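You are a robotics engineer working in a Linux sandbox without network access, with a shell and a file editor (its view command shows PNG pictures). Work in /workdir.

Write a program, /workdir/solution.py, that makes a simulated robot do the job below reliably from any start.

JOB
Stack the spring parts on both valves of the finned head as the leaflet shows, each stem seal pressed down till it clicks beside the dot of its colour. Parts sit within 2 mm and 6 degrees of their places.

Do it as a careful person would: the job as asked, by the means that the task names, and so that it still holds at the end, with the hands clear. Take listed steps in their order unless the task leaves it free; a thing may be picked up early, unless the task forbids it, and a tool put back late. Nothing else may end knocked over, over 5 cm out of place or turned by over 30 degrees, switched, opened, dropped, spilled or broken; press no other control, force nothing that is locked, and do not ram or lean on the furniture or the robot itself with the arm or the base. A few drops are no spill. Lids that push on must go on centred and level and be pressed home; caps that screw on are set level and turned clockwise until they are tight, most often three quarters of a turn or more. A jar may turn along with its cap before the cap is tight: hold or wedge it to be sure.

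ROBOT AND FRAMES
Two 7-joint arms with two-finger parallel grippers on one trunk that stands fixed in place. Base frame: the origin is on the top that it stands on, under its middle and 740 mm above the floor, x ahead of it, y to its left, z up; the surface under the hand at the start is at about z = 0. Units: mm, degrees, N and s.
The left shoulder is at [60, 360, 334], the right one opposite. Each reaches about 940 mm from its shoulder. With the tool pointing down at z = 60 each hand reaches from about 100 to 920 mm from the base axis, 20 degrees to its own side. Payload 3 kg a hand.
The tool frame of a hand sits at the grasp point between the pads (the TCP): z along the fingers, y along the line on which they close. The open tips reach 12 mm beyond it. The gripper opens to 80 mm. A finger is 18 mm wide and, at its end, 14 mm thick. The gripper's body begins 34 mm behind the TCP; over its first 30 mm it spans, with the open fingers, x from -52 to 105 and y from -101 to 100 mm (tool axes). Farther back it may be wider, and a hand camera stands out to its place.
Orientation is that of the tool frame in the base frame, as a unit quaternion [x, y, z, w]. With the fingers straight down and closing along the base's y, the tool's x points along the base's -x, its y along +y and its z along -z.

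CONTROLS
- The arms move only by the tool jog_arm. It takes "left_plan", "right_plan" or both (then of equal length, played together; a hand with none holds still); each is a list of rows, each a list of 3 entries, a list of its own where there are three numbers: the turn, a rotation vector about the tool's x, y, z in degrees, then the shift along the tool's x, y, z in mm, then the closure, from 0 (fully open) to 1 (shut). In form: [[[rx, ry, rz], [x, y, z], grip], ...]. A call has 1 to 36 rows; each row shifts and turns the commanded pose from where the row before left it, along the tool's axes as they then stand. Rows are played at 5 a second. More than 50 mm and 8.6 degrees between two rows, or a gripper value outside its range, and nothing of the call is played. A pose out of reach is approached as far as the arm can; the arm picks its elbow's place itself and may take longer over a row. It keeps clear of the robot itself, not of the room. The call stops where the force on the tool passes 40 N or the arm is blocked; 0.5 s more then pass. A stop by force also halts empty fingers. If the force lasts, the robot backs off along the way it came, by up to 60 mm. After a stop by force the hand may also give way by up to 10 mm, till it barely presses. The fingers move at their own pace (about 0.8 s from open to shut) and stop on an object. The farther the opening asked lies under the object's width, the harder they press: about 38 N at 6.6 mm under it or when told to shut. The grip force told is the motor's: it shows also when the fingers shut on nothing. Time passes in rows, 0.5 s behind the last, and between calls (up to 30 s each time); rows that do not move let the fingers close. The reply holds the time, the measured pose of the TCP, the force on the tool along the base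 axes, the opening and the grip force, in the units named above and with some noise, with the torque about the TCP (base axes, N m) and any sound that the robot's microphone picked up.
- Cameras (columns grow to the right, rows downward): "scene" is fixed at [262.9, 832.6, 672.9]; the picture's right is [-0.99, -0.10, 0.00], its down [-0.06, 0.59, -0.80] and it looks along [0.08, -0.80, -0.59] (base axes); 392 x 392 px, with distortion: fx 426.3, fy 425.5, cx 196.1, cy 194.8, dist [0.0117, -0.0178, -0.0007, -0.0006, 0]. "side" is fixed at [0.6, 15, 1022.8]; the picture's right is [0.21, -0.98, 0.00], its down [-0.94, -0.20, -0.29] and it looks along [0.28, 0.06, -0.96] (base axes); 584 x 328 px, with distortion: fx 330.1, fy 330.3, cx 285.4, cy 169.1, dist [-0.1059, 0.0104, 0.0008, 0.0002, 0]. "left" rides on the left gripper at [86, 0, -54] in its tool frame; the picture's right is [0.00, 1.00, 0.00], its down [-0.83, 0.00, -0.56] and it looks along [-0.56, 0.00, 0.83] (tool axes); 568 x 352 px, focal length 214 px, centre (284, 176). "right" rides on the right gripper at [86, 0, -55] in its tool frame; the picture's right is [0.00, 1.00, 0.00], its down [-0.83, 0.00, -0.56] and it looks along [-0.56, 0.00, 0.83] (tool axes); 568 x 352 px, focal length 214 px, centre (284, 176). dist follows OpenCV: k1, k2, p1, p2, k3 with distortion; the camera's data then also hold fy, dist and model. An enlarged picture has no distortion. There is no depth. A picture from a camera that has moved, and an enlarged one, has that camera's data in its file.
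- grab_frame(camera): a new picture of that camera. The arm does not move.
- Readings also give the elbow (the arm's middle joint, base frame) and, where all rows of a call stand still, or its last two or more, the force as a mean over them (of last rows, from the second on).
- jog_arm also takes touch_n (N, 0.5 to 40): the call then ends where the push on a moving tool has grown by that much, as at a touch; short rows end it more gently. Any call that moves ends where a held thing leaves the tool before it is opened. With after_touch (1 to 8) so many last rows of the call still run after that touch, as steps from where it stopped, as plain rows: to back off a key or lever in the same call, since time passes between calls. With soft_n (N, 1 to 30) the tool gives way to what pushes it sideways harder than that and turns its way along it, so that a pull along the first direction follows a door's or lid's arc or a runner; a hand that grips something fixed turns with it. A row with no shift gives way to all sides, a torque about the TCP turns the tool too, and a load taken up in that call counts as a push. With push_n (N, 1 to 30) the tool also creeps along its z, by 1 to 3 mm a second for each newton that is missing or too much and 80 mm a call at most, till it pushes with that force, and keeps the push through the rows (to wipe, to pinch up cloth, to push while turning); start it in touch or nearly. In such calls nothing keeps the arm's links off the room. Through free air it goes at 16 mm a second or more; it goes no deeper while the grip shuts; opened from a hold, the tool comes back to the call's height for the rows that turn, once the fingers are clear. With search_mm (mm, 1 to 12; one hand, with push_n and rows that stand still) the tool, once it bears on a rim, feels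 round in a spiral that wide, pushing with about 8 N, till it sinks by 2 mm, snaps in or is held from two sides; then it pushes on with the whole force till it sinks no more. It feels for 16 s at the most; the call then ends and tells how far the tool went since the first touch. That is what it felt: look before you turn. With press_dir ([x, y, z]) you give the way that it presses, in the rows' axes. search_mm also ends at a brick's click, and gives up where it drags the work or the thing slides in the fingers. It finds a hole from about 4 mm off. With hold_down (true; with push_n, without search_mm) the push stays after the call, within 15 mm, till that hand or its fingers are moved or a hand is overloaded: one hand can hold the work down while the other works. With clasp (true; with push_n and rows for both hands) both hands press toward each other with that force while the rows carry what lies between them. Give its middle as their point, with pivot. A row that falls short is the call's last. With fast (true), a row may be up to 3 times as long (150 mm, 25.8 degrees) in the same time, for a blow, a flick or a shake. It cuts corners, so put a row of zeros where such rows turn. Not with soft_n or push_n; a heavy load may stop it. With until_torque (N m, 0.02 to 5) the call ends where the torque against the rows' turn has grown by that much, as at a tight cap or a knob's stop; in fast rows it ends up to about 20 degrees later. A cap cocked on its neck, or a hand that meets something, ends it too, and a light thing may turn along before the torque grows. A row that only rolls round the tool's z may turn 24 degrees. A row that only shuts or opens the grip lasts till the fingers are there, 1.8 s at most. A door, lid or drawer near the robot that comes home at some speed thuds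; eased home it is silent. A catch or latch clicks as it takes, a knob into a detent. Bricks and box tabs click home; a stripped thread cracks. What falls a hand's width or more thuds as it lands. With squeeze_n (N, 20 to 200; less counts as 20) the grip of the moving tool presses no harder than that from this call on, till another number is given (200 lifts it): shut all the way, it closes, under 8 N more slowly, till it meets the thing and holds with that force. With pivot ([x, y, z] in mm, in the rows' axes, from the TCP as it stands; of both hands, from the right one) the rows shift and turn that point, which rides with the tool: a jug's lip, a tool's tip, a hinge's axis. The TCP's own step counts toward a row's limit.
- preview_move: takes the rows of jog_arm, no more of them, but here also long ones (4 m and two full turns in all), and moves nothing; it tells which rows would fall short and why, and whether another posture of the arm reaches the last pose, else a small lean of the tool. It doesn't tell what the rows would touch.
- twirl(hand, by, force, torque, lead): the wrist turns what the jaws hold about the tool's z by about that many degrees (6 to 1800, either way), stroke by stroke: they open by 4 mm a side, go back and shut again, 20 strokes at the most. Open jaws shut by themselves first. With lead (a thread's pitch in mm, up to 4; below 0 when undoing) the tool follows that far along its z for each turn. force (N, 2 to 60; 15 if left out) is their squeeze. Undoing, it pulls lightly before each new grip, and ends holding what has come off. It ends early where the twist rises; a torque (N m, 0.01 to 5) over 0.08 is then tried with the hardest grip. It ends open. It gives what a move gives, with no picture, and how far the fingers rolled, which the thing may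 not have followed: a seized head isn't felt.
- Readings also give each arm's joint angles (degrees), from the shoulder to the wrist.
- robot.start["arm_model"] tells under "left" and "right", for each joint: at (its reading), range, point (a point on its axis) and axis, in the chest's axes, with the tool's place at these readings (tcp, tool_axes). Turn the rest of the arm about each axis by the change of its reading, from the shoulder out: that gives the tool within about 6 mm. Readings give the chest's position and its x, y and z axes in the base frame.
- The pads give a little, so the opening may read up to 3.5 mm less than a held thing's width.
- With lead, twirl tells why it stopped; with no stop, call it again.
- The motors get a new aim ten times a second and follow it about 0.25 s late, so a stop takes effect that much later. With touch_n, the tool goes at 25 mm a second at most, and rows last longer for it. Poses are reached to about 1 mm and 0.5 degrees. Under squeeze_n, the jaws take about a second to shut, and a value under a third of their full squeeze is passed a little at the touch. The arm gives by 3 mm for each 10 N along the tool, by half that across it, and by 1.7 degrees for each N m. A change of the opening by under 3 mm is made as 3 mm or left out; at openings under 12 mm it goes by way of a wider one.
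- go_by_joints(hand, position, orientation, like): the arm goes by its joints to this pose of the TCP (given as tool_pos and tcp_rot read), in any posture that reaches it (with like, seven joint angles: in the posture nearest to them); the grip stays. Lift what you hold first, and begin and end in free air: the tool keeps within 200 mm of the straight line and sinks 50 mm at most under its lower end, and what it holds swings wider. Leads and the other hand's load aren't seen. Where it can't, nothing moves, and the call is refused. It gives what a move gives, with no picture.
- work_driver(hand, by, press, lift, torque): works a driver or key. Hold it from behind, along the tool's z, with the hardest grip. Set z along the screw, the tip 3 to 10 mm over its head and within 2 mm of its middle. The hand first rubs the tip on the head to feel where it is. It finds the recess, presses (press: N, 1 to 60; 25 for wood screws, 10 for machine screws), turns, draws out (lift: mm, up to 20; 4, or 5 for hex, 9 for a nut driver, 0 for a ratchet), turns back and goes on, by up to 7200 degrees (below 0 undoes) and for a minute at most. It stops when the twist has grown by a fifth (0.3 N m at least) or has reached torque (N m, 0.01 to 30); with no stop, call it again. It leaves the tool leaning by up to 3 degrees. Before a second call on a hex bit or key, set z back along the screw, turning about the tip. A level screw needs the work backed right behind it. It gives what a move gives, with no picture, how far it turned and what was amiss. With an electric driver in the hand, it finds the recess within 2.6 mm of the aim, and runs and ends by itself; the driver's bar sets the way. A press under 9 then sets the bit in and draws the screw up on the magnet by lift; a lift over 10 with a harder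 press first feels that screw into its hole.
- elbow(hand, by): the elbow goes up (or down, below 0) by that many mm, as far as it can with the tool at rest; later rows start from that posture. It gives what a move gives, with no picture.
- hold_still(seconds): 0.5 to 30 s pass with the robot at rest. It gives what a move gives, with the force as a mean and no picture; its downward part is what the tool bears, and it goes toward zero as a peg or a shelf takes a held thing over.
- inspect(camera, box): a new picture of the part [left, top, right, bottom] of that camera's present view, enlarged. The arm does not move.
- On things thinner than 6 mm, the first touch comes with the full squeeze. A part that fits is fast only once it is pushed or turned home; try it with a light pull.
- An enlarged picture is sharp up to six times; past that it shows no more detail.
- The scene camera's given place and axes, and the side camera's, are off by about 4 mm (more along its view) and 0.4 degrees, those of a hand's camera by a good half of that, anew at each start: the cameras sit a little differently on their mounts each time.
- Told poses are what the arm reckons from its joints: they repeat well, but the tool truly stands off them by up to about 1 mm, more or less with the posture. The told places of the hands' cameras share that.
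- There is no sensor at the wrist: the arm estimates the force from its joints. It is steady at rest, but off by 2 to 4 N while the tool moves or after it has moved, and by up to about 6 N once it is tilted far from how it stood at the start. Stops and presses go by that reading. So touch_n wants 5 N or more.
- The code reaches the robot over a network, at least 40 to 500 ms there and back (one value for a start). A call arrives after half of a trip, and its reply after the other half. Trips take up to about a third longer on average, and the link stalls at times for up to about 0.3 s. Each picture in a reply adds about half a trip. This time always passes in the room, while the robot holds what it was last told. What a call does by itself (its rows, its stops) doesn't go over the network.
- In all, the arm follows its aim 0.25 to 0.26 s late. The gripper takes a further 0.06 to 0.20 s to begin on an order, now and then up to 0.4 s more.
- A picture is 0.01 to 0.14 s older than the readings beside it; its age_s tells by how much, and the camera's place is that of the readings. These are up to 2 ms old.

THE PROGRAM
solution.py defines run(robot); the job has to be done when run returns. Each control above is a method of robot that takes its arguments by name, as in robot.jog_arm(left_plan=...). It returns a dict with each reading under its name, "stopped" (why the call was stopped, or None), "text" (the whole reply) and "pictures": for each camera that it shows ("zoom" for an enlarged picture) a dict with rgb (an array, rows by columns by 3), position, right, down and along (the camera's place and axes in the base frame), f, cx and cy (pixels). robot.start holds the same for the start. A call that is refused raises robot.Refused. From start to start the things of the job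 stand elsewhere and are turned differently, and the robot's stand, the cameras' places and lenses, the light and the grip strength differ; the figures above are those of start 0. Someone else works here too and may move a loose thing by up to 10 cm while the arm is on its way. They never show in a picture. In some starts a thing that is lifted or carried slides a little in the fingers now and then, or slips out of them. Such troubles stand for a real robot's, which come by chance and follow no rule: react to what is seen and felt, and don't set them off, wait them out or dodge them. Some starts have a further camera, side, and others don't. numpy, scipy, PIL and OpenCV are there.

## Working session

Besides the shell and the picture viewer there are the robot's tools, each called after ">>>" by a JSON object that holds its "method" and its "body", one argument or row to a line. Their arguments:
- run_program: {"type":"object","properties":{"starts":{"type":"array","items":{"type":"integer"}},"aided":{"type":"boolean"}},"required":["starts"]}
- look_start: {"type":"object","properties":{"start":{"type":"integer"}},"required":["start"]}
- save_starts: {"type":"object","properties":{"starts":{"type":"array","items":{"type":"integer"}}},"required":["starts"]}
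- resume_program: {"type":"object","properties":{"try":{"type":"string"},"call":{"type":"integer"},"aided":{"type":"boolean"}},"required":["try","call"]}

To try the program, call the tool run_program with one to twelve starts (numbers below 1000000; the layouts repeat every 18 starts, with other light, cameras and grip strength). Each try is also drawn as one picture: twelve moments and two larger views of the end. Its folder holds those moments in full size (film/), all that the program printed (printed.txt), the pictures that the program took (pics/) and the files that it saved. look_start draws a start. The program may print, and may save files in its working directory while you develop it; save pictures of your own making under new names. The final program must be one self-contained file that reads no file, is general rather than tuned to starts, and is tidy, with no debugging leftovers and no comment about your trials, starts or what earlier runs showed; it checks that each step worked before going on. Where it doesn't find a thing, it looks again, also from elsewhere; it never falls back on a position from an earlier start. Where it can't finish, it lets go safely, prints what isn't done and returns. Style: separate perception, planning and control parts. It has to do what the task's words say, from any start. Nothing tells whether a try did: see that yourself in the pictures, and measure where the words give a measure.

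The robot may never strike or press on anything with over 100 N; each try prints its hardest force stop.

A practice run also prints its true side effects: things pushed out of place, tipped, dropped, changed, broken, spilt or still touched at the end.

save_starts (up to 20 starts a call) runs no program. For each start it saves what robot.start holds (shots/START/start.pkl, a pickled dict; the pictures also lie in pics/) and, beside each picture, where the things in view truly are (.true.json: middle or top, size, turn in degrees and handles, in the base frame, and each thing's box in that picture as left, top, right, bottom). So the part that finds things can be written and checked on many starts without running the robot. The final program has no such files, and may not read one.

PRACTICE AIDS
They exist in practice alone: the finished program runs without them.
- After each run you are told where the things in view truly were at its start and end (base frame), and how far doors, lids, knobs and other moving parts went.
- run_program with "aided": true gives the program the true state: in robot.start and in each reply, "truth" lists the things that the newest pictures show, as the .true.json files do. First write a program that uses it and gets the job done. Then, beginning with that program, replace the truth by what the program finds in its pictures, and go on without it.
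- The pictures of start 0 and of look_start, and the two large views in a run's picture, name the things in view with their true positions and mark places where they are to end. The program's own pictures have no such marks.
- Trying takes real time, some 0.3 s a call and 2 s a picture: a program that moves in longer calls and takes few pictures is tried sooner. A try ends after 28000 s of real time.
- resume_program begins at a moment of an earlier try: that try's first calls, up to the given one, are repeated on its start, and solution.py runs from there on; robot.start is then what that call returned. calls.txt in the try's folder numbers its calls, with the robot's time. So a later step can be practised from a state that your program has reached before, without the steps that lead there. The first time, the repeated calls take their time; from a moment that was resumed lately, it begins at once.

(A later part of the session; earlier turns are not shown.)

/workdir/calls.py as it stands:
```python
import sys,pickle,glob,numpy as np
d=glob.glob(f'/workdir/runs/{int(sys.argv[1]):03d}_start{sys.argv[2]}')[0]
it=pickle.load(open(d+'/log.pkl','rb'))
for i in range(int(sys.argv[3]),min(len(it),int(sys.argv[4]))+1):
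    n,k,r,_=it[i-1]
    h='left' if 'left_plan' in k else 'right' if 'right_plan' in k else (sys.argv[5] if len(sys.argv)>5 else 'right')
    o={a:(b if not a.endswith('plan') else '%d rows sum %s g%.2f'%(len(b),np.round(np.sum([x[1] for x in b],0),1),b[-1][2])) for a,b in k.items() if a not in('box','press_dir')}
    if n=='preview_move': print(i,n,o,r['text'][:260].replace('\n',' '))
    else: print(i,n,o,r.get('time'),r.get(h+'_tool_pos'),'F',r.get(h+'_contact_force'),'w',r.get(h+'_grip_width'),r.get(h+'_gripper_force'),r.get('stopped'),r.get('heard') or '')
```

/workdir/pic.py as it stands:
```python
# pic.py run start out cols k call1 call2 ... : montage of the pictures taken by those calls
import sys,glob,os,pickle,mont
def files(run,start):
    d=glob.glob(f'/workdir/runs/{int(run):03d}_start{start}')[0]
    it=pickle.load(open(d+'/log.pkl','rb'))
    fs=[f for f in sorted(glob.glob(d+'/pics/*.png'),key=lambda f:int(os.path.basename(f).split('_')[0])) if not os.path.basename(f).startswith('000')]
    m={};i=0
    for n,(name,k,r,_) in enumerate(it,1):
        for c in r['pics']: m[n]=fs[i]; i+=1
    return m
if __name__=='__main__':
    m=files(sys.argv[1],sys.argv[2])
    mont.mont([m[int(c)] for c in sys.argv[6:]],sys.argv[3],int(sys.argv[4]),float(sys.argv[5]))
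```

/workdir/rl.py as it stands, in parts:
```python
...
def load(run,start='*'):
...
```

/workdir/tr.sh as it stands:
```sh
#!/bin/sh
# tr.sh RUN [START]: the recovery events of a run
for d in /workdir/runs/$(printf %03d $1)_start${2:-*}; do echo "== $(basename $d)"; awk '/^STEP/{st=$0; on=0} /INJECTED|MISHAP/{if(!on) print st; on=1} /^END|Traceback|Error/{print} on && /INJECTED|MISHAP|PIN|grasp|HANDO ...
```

```bash
cd /workdir && ./tr.sh 29 11 | grep -v "PIN.* no" | cut -c1-140 | head -90; ./tr.sh 29 8 | grep -v "PIN.* no" | head -30; grep -h "limit" runs/029_*/trace.txt | cut -c1-150
```

```text
== 029_start11
STEP red seal red #3 t [4.8]
 INJECTED DROP #89 2 12 [319.7 210.5 131.68]
!! MISHAP #91 the red seal slipped out of the fingers
 #109 PIN red seal OK s 0.67 t 0.99 [319.82 211.32 14.68] lean 18.7 px 5.6
 grasp #113 right [320.22 213.69 22.3 ] yaw 104 tilt 17 open 12 inhand [0. 0. 8.] slant 1 bite 6.5
 shut #121 14.3 44.3
 #127 held s 0.70 [ 0.96 -0.21 7.36] tilt [ 0.19 -3.45] kept [ 0.96 -0.21 7.36]
 INJECTED DROP #129 0 1 [350.1 -8.8 132.26]
!! MISHAP #131 the red seal slipped out of the fingers
 #173 PIN red seal OK s 0.69 t 1.04 [353.25 -8.17 104.02] lean 44.7 px 6.5
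 grasp #176 right [357.34 -4.24 109.66] yaw 56 tilt 45 open 12 inhand [0. 0. 8.] slant 1 bite 6.5
 shut #184 14.0 43.9
 INJECTED DROP #187 3 15 [355.29 -5.87 156.18]
!! MISHAP #189 the red seal slipped out of the fingers
!! MISHAP #267 the red seal can't be found
!! MISHAP #357 the red seal can't be found
!! MISHAP #439 the red seal can't be found
 #531 PIN red seal OK s 0.51 t 0.99 [454.26 128.1 7.88] lean 96.3 px 5.1
 grasp #549 right [452.54 128.1 13.89] yaw 0 tilt 16 open 13 inhand [0. 0. 6.25] slant 100 bite 8.5 ASKEW
!! MISHAP #554 the right hand met something
 #572 PIN red seal OK s 0.43 t 0.94 [454.59 125.99 8.14] lean 116.5 px 5.2
 grasp #576 right [452.94 125.99 13.89] yaw 0 tilt 16 open 9 inhand [0. 0. 5.98] slant 121 bite 8.5 ASKEW
 #581 right {} [452.1, 126.3, 14.7] F [-0.4, -0.4, -0.8] w 13.5 0.1  passed its limit at 40 N 
!! MISHAP #583 the fingers missed the red seal
 #601 PIN red seal OK s 0.52 t 0.98 [452.58 125.83 8.31] lean 88.7 px 5.2
 grasp #605 right [450.98 125.83 13.89] yaw 0 tilt 16 open 9 inhand [0. 0. 5.8] slant 89 bite 8.5 ASKEW
 shut #611 7.5 43.8
 SETDOWN #612 inhand [-0.25 -0. 6.46] slant 89 bite 8.5 ASKEW
 #637 PIN red seal OK s 0.60 t 0.90 [322.94 379.63 7.25] lean 89.0 px 5.5
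 grasp #641 right [322.94 379.63 11.8 ] yaw 90 tilt 0 open 12 inhand [0. 0. 4.55] slant 89 bite 8.5
 shut #647 12.5 3.9
 SETDOWN #648 inhand [0.12 0. 5.3 ] slant 89 bite 8.5
 #672 PIN red seal OK s 0.57 t 0.88 [320.98 380.11 7.38] lean 89.8 px 5.5
 grasp #676 right [331.18 380.15 11.8 ] yaw 180 tilt 0 open 12 inhand [-10.2 -0. 4.42] slant 90 bite 4.5
 shut #682 13.0 2.8
 HANDOVER #683 inhand [-10.93 0. 5.58] slant 90 bite 3.8
 shut #695 12.7 2.5
 handed #698 inhand [ 0.07 0. 11.83] slant 0 bite 2.5
 #703 held s 0.50 [ 0.11 -0.35 12.55] tilt [-0.08 -0.15] kept [ 0.11 -0.35 12.55]
 #708 left {'touch_n': 14} [351.1, -10.2, 84.2] F [0.5, -1.9, 2.1] w 14.3 12.5 
 #711 left {'push_n': 25} [351.0, -10.5, 82.6] F [-2.6, 7.3, 22.8] w 13.8 40.3 snap 
STEP green seal green #716 t [1208.8]
 INJECTED DROP #746 13 14 [301.29 -38.87 133.13]
!! MISHAP #748 the green seal slipped out of the fingers
 #782 PIN green seal OK s 0.71 t 1.06 [298.8 -24.82 63.84] lean 0.4 px 5.6
 grasp #785 right [298.8 -24.82 73.84] yaw 120 tilt 0 open 12 inhand [ 0. 0. 10.] slant 0 bite 4.5
 shut #791 13.3 4.6
 INJECTED DROP #794 1 2 [301.7 -39.49 134.71]
!! MISHAP #796 the green seal slipped out of the fingers
 #822 PIN green seal OK s 0.49 t 1.24 [282.7 110.66 7.73] lean 115.5 px 5.5
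 grasp #826 right [282.7 111.4 12.97] yaw 90 tilt 8 open 14 inhand [0. 0. 5.3] slant 116 bite 8.5 ASKEW
 shut #832 7.8 44.1
 SETDOWN #833 inhand [-0.58 -0. 6.16] slant 116 bite 8.5 ASKEW
 #864 PIN green seal OK s 0.59 t 1.18 [385.42 359.95 7.1 ] lean 89.9 px 5.5
 grasp #868 right [385.46 356.65 14.52] yaw 91 tilt 24 open 12 inhand [0. 0. 8.12] slant 66 bite 5.8
 shut #874 12.5 4.9
 SETDOWN #875 inhand [0.56 0. 8.29] slant 66 bite 5.2
 #927 PIN green seal OK s 0.65 t 0.89 [261.42 377.76 6.21] lean 0.2 px 5.1
 grasp #932 right [261.42 377.76 14.21] yaw 120 tilt 0 open 12 inhand [0. 0. 8.] slant 0 bite 6.2
!! MISHAP #933 the green seal isn't where it was
 #991 PIN green seal OK s 0.54 t 1.00 [182.22 343. 6.27] lean 0.8 px 5.1
!! MISHAP #1086 no hand can get at the green seal
!! MISHAP #1163 the green seal can't be found
 #1208 PIN green seal OK s 0.65 t 1.07 [182.31 342.93 6.04] lean 0.3 px 5.1
!! MISHAP #1303 no hand can get at the green seal
!! MISHAP #1396 the green seal can't be found
 #1447 PIN green seal OK s 0.56 t 0.96 [182.06 342.88 6.43] lean 0.7 px 5.1
!! MISHAP #1543 no hand can get at the green seal
!! MISHAP #1628 the green seal can't be found
 #1673 PIN green seal OK s 0.68 t 0.96 [182.11 342.92 6.27] lean 0.1 px 5.1
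!! MISHAP #1768 no hand can get at the green seal
!! MISHAP #1853 the green seal can't be found
 #1899 PIN green seal OK s 0.66 t 1.02 [182.26 342.91 6.2 ] lean 0.1 px 5.1
!! MISHAP #1994 no hand can get at the green seal
!! MISHAP #1994 the green seal can't be brought home
END real 2389 s cpu 331 s #1997
== 029_start8
STEP red seal red #3 t [4.0]
 INJECTED DROP #87 8 11 [282.95 79.09 133.04]
!! MISHAP #89 the red seal slipped out of the fingers
 #162 PIN red seal OK s 0.49 t 1.00 [464.67 101.59 7.3 ] lean 114.5 px 5.2
 grasp #166 right [464.58 101.22 15.91] yaw 158 tilt 44 open 6 inhand [-6. 0. 6.18] slant 71 bite 8.5
!! MISHAP #170 the right hand met something
 #188 PIN red seal OK s 0.46 t 1.01 [464.71 101.34 7.65] lean 115.1 px 5.4
 grasp #192 right [460.2 101.34 14.86] yaw 180 tilt 32 open 15 inhand [0. 0. 8.5] slant 85 bite 8.5 ASKEW
 shut #198 10.1 33.4
 SETDOWN #199 inhand [-0.13 0. 8.96] slant 85 bite 7.2 ASKEW
 #223 PIN red seal OK s 0.49 t 0.92 [422.48 317.69 7.76] lean 114.8 px 5.7
 grasp #227 right [414.54 319.36 15.02] yaw -13 tilt 24 open 12 inhand [-10.36 -0. 3.34] slant 91 bite 4.2
 shut #233 12.8 3.4
 HANDOVER #234 inhand [-11.05 -0. 3.7 ] slant 91 bite 3.5
 shut #246 12.6 2.3
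 handed #249 inhand [-0.69 -0. 11.15] slant 0 bite 3.2
 INJECTED DROP #251 1 20 [333.31 11.94 255.49]
!! MISHAP #253 the red seal slipped out of the fingers
 #270 PIN red seal OK s 0.49 t 1.00 [335.86 27.88 7.57] lean 107.8 px 5.4
!! MISHAP #270 no hand can get at the red seal
 #289 PIN red seal OK s 0.49 t 1.01 [335.83 28.13 7.55] lean 110.0 px 5.4
!! MISHAP #289 no hand can get at the red seal
 #308 PIN red seal OK s 0.49 t 0.97 [335.96 28.25 7.63] lean 109.6 px 5.4
!! MISHAP #308 no hand can get at the red seal
 #327 PIN red seal OK s 0.50 t 1.04 [335.9 27.92 7.28] lean 110.0 px 5.4
!! MISHAP #327 no hand can get at the red seal
 #346 PIN red seal OK s 0.50 t 0.96 [335.61 27.8 7.03] lean 107.9 px 5.4
!! MISHAP #346 no hand can get at the red seal
 #365 PIN red seal OK s 0.52 t 0.96 [335.63 27.85 7.37] lean 107.6 px 5.4
    #581 right {} [452.1, 126.3, 14.7] F [-0.4, -0.4, -0.8] w 13.5 0.1  the force on the tool passed its limit at 40 N (the readings
    #344 left {'push_n': 25} [294.4, -83.5, 77.8] F [1.3, -0.4, -0.6] w 13.9 35.2 snap the force on the tool passed its limit at 40 N (the readings
    #199 right {} [312.2, 360.3, 12.6] F [0.7, -0.7, -0.3] w 23.4 0.1  the force on the tool passed its limit at 40 N (the readings
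```

```bash
cd /workdir && python calls.py 29 11 992 1086 | cut -c1-260 | awk '{ $1=""; print }' | sed -E 's/[0-9]+ rows sum \[[^]]*\]//; s/row [0-9, ]+/row /g; s/short by.*degrees//' | sort | uniq -c | sort -rn | head -20; python calls.py 29 11 992 1000 | cut -c1-330; python calls.py 29 4 195 200 | cut -c1-200;  python calls.py 29 3 338 346 left| cut -c1-200; python calls.py 29 11 576 583 | cut -c1-200
```

```text
     21  preview_move {'right_plan': ' g0.66'} right hand would fall short: row (row : the arm would meet the other arm; ; no clear posture reaches the last pose from here)
     15  preview_move {'left_plan': ' g0.71'} left hand would fall short: row (row : the arm would meet the robot's body; ; no clear posture reaches the last pose from here)
      6  preview_move {'left_plan': ' g0.71'} left hand would fall short: row (row : joint 2, 4 at its end (1 is at the shoulder); ; no clear posture reaches the last pose from h
      5  preview_move {'left_plan': ' g0.71'} left hand would fall short: row (row : joint 2, 4 at its end (1 is at the shoulder); ; no clear posture reaches the last pose from
      4  preview_move {'right_plan': ' g0.66'} right hand would fall short: row (row : the arm would meet the other arm; ; no clear posture reaches the last pose from he
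      4  preview_move {'right_plan': ' g0.66'} right hand would fall short: row (row : the arm would meet the other arm; ; no clear posture reaches the last pose fro
      4  preview_move {'right_plan': ' g0.66'} right hand would fall short: row (row : the arm would meet the other arm; ; no clear posture reaches the last p
      4  preview_move {'left_plan': ' g0.71'} left hand would fall short: row (row : joint 4 at its end (1 is at the shoulder); ; no clear posture reaches the last pose from her
      3  preview_move {'right_plan': ' g0.66'} right hand would fall short: row (row : the arm would meet the other arm; ; no clear posture reaches the last pose
      2  preview_move {'right_plan': ' g0.66'} right hand would fall short: row (row : the arm would meet the other arm; ; no clear posture reaches the last pose from her
      2  preview_move {'left_plan': ' g0.71'} left hand would fall short: row (row : joint 4 at its end (1 is at the shoulder); ; no clear posture reaches the last pose fro
      2  preview_move {'left_plan': ' g0.71'} left hand would fall short: row (row : joint 2, 4 at its end (1 is at the shoulder); ; no clear posture reaches the last pose fro
      2  preview_move {'left_plan': ' g0.71'} every row is in reach
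      2  inspect {'camera': 'left'} None None F None w None None None
      1  preview_move {'right_plan': ' g0.66'} right hand would fall short: row (row : the arm would meet the other arm; ; no clear posture reaches the last pose from
      1  preview_move {'right_plan': ' g0.66'} right hand would fall short: row (row : the arm would meet the other arm; ; no clear posture reaches the last pose f
      1  preview_move {'right_plan': ' g0.66'} every row is in reach
      1  preview_move {'left_plan': ' g0.71'} left hand would fall short: row (row : the arm would meet the robot's body; ; no clear posture reaches the last pose from here; it
      1  preview_move {'left_plan': ' g0.71'} left hand would fall short: row (row : the arm would meet the robot's body; ; no clear posture reaches the last pose from here
      1  preview_move {'left_plan': ' g0.71'} left hand would fall short: row (row : joint 4 at its end (1 is at the shoulder); ; no clear posture reaches the last pose from he
992 preview_move {'right_plan': '9 rows sum [-48.   40.5 120.4] g0.66'} right hand would fall short: row 1, 2, 3, 4, 5, 6, 7, 8, 9 (row 1: the arm would meet the other arm; short by 14.0 mm and 22.0 degrees; no clear posture reaches the last pose from here)
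993 preview_move {'right_plan': '9 rows sum [-45.4  47.4 120.4] g0.66'} right hand would fall short: row 1, 2, 3, 4, 5, 6, 7, 8, 9 (row 1: the arm would meet the other arm; short by 14.0 mm and 19.0 degrees; no clear posture reaches the last pose from here)
994 preview_move {'right_plan': '10 rows sum [-50.5  31.5 120.4] g0.66'} right hand would fall short: row 1, 2, 3, 4, 5, 6, 7, 8, 9, 10 (row 1: the arm would meet the other arm; short by 11.0 mm and 21.0 degrees; no clear posture reaches the last pose from here)
995 preview_move {'right_plan': '8 rows sum [-39.7  55.5 120.4] g0.66'} right hand would fall short: row 1, 2, 3, 4, 5, 6, 7, 8 (row 1: the arm would meet the other arm; short by 18.0 mm and 21.0 degrees; no clear posture reaches the last pose from here)
996 preview_move {'right_plan': '10 rows sum [-50.5  24.3 120.4] g0.66'} right hand would fall short: row 1, 2, 3, 4, 5, 6, 7, 8, 9, 10 (row 1: the arm would meet the other arm; short by 12.0 mm and 24.0 degrees; no clear posture reaches the last pose from here)
997 preview_move {'right_plan': '7 rows sum [-31.9  63.  120.4] g0.66'} right hand would fall short: row 1, 2, 3, 4, 5, 6, 7 (row 1: the arm would meet the other arm; short by 23.0 mm and 24.0 degrees; no clear posture reaches the last pose from here)
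998 preview_move {'right_plan': '11 rows sum [-49.9  15.7 120.4] g0.66'} right hand would fall short: row 1, 2, 3, 4, 5, 6, 7, 8, 9, 10, 11 (row 1: the arm would meet the other arm; short by 10.0 mm and 22.0 degrees; no clear posture reaches the last pose from here)
999 preview_move {'right_plan': '12 rows sum [-47.7   7.9 120.4] g0.66'} right hand would fall short: row 1, 2, 3, 4, 5, 6, 7, 8, 9, 10, 11, 12 (row 1: the arm would meet the other arm; short by 9.0 mm and 21.0 degrees; no clear posture reaches the last pose from here)
1000 preview_move {'right_plan': '7 rows sum [-26.9  67.1 120.4] g0.66'} right hand would fall short: row 1, 2, 3, 4, 5, 6, 7 (row 1: the arm would meet the other arm; short by 24.0 mm and 18.0 degrees; no clear posture reaches the last pose from here)
195 inspect {'camera': 'right'} None None F None w None None None 
196 jog_arm {'right_plan': '2 rows sum [-1.   0.6 42.1] g0.66', 'touch_n': 8} 279.9 [311.9, 360.2, 15.3] F [0.5, 0.7, -0.9] w 26.8 0.1 None 
197 hold_still {'seconds': 0.6} 281.1 [311.9, 360.1, 15.3] F [0.5, 0.8, -0.7] w 26.8 0.1 None 
198 jog_arm {'right_plan': '6 rows sum [-0.1  0.   3.5] g0.66', 'touch_n': 8} 282.9 [312.2, 360.5, 12.6] F [-0.7, -0.5, 2.0] w 26.8 0.1 None 
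199 jog_arm {'right_plan': '2 rows sum [0. 0. 0.] g0.84'} 283.9 [312.2, 360.3, 12.6] F [0.7, -0.7, -0.3] w 23.4 0.1 stopped in row 1 (right hand): the force on the tool passed its limit at 40 N (the r
200 hold_still {'seconds': 0.6} 285.1 [312.2, 360.4, 13.0] F [0.5, -0.9, -0.8] w 23.4 0.1 None 
338 hold_still {'seconds': 0.6} 514.1 [294.3, -84.3, 121.0] F [1.5, 1.6, -0.6] w 12.9 3.5 None 
339 jog_arm {'left_plan': '1 rows sum [-0.3  0.6  0.8] g0.84'} 515.2 [295.0, -83.9, 119.7] F [1.3, 1.1, -0.8] w 12.9 3.1 None 
340 jog_arm {'left_plan': '1 rows sum [0.2 0.  7. ] g0.84', 'touch_n': 7} 516.4 [294.8, -83.8, 114.6] F [0.7, 2.3, 2.3] w 13.9 7.0 None 
341 jog_arm {'left_plan': '2 rows sum [0. 0. 0.] g1.00'} 517.8 [294.5, -83.9, 114.1] F [-0.5, 2.6, 2.1] w 13.9 35.1 None 
342 hold_still {'seconds': 0.6} 519.2 [294.3, -83.8, 113.9] F [-0.6, 1.0, 1.5] w 13.9 35.0 None 
343 jog_arm {'left_plan': '2 rows sum [ 0.7  0.2 31.6] g1.00', 'touch_n': 14} 521.2 [294.3, -83.6, 82.1] F [-0.5, -1.0, 0.2] w 13.9 35.3 None 
344 jog_arm {'left_plan': '12 rows sum [0. 0. 0.] g1.00', 'push_n': 25} 523.9 [294.4, -83.5, 77.8] F [1.3, -0.4, -0.6] w 13.9 35.2 stopped in row 11 (left hand): the force on the tool passed its limit
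345 jog_arm {'left_plan': '2 rows sum [0. 0. 0.] g0.71'} 525.4 [294.4, -83.4, 77.7] F [1.8, 0.7, -0.8] w 23.0 0.0 None 
346 jog_arm {'left_plan': '2 rows sum [ -2.1  -0.1 -80.2] g0.71'} 526.5 [293.9, -83.4, 157.8] F [-0.1, 0.7, -0.8] w 23.0 0.0 None 
576 hold_still {'seconds': 0.6} 963.4 [448.2, 126.0, 59.2] F [-0.6, -0.6, -0.5] w 23.9 0.0 None 
577 inspect {'camera': 'right'} None None F None w None None None 
578 jog_arm {'right_plan': '2 rows sum [ 8.3  0.1 41.8] g0.70', 'touch_n': 8} 966.5 [451.7, 126.7, 17.7] F [-1.2, -0.1, 3.4] w 23.9 0.0 None 
579 hold_still {'seconds': 0.6} 968.0 [451.6, 126.7, 17.4] F [-1.0, 0.3, 3.2] w 23.9 0.0 None 
580 jog_arm {'right_plan': '7 rows sum [ 0.3 -0.6  3.6] g0.70', 'touch_n': 8} 970.2 [451.6, 126.8, 16.1] F [-3.0, -0.4, 8.2] w 23.9 0.2 None 
581 jog_arm {'right_plan': '2 rows sum [0. 0. 0.] g1.00'} 971.4 [452.1, 126.3, 14.7] F [-0.4, -0.4, -0.8] w 13.5 0.1 stopped in row 1 (right hand): the force on the tool passed its limit at 40 N (the 
582 hold_still {'seconds': 0.6} 972.9 [452.1, 126.6, 14.7] F [-0.5, -0.6, -0.9] w 13.5 0.0 None 
583 jog_arm {'right_plan': '2 rows sum [0. 0. 0.] g0.70'} 974.3 [452.2, 126.6, 14.7] F [-0.6, -0.6, -0.8] w 24.4 0.1 None 
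```

View /workdir/runs/029_start11/film.png

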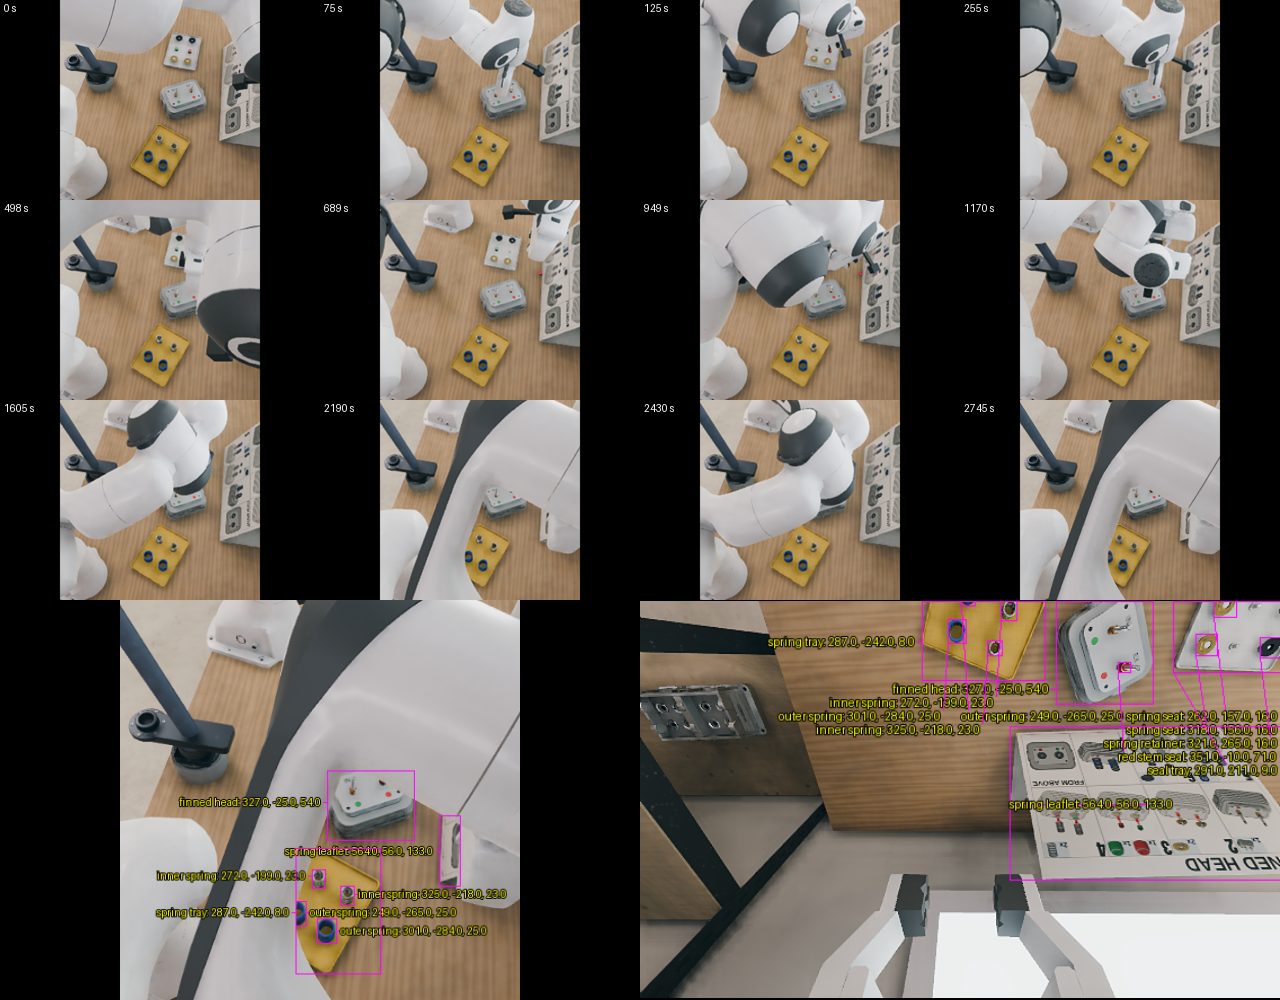

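```bash
cd /workdir && grep -n "examine\|survey\|PIN" runs/029_start11/trace.txt | awk -F'#' '{split($2,a," "); if (a[1]>189 && a[1]<535) print}' | cut -c1-120 | head -70; python - <<'E'
import pickle
it=pickle.load(open('runs/029_start11/log.pkl','rb'))
print([i+1 for i,x in enumerate(it) if x[0]=='grab_frame' and 189<i<535])
E
```

```text
58: survey right #193
61: examine red stem seal [353.25  -8.17 104.02] #199
62:   #207 PIN red stem seal no s 0.08 t -0.02 [360.61 -18.82 107.47] lean 145.0 px 5.9
63: examine red stem seal [361.53 -31.7   64.  ] #207
64:   #215 PIN red stem seal no s 0.17 t -0.01 [364.88 -32.33  51.26] lean 7.8 px 5.3
65: examine red stem seal [351.01  -9.31  77.03] #215
66:   #223 PIN red stem seal no s 0.17 t -0.01 [359.55 -17.63 104.  ] lean 88.7 px 6.7
67: examine red stem seal [301.36 -39.29  77.03] #223
68:   #231 PIN red stem seal no s 0.00 t -0.07 [327.33 -21.41   8.74] lean 178.7 px 4.0
70: examine red stem seal [348.46 -10.65  64.  ] #236
71:   #244 PIN red stem seal no s 0.09 t -0.01 [364.64 -34.12  61.86] lean 140.4 px 6.0
75: examine red stem seal [298.67 -41.51  64.  ] #259
76:   #267 PIN red stem seal no s 0.00 t -0.08 [324.67 -23.93  -2.68] lean 178.4 px 4.0
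78: survey left #275
81: examine red stem seal [353.25  -8.17 104.02] #281
82:   #289 PIN red stem seal no s 0.13 t -0.00 [359.22  -6.69 111.53] lean 88.0 px 5.8
83: examine red stem seal [361.52 -29.74  64.  ] #289
84:   #297 PIN red stem seal no s 0.13 t -0.01 [364.54 -32.25  51.66] lean 12.3 px 5.2
85: examine red stem seal [ 252. -286.   11.] #297
86:   #305 PIN red stem seal no s 0.00 t -0.76 [ 233.68 -260.3   -68.08] lean 173.8 px 4.3
87: examine red stem seal [351.02  -8.79  77.  ] #305
88:   #313 PIN red stem seal no s 0.13 t -0.01 [364.29 -30.66  53.3 ] lean 22.1 px 4.7
89: examine red stem seal [301.33 -38.7   77.  ] #313
90:   #321 PIN red stem seal no s 0.00 t -0.00 [283.56 -12.73   9.27] lean 179.2 px 4.4
91: examine red stem seal [302.06 -40.24  64.  ] #321
92:   #329 PIN red stem seal no s 0.00 t 0.00 [283.81 -14.19  -4.12] lean 179.0 px 4.4
97: examine red stem seal [ 310. -310.   11.] #349
98:   #357 PIN red stem seal no s 0.00 t -0.84 [ 292.24 -284.88  -67.78] lean 178.0 px 4.3
100: survey right #365
103: examine red stem seal [353.25  -8.17 104.02] #371
104:   #379 PIN red stem seal no s 0.07 t -0.02 [360.19 -19.14 105.7 ] lean 111.0 px 5.9
105: examine red stem seal [363.09 -31.48  64.  ] #379
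106:   #387 PIN red stem seal no s 0.15 t -0.02 [363.91 -31.67  51.1 ] lean 12.8 px 5.3
107: examine red stem seal [298.43 -38.47  64.  ] #387
108:   #395 PIN red stem seal no s 0.00 t -0.07 [323.99 -19.37  -4.62] lean 176.1 px 4.0
109: examine red stem seal [351.18  -9.06  77.01] #395
110:   #403 PIN red stem seal no s 0.14 t -0.01 [359.17 -17.61 103.85] lean 87.0 px 6.7
111: examine red stem seal [301.51 -39.02  77.01] #403
112:   #411 PIN red stem seal no s 0.00 t -0.07 [326.97 -20.64   8.68] lean 178.6 px 4.0
116: examine red stem seal [349.48  -8.76  64.  ] #426
117:   #434 PIN red stem seal no s 0.07 t -0.01 [359.42 -19.31  99.3 ] lean 102.7 px 7.1
120: survey left #446
123: examine red stem seal [353.25  -8.17 104.02] #452
124:   #460 PIN red stem seal no s 0.08 t -0.01 [362.32  -5.69 103.47] lean 169.6 px 5.6
125: examine red stem seal [361.58 -31.54  64.  ] #460
126:   #468 PIN red stem seal no s 0.13 t -0.01 [364.09 -32.46  51.54] lean 12.5 px 5.2
127: examine red stem seal [ 312. -304.   11.] #468
128:   #476 PIN red stem seal no s 0.00 t -0.54 [ 295.2  -278.13  -64.97] lean 178.7 px 4.4
129: examine red stem seal [351.09  -9.08  77.03] #476
130:   #484 PIN red stem seal no s 0.18 t -0.00 [362.9   -6.35 105.28] lean 87.9 px 6.5
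131: examine red stem seal [301.39 -38.99  77.03] #484
132:   #492 PIN red stem seal no s 0.00 t -0.00 [282.88 -12.84   9.36] lean 179.5 px 4.4
133: examine red stem seal [302.1  -40.28  64.  ] #492
134:   #500 PIN red stem seal no s 0.00 t -0.00 [283.9  -14.16  -3.56] lean 178.2 px 4.4
136: examine red stem seal [ 246. -260.   11.] #505
137:   #513 PIN red stem seal no s 0.00 t -0.54 [ 228.73 -234.68  -65.29] lean 178.7 px 4.4
140: examine red stem seal [452. 130.  11.] #523
141:   #531 PIN red stem seal OK s 0.51 t 0.99 [454.26 128.1    7.88] lean 96.3 px 5.1
[197, 235, 248, 253, 258, 279, 333, 338, 343, 348, 369, 415, 420, 425, 438, 450, 504, 517, 522]
```

```bash
cd /workdir && python pic.py 29 11 v/a.png 2 1.2 197 253 522 531 235 504
```

```text
(no output)
```

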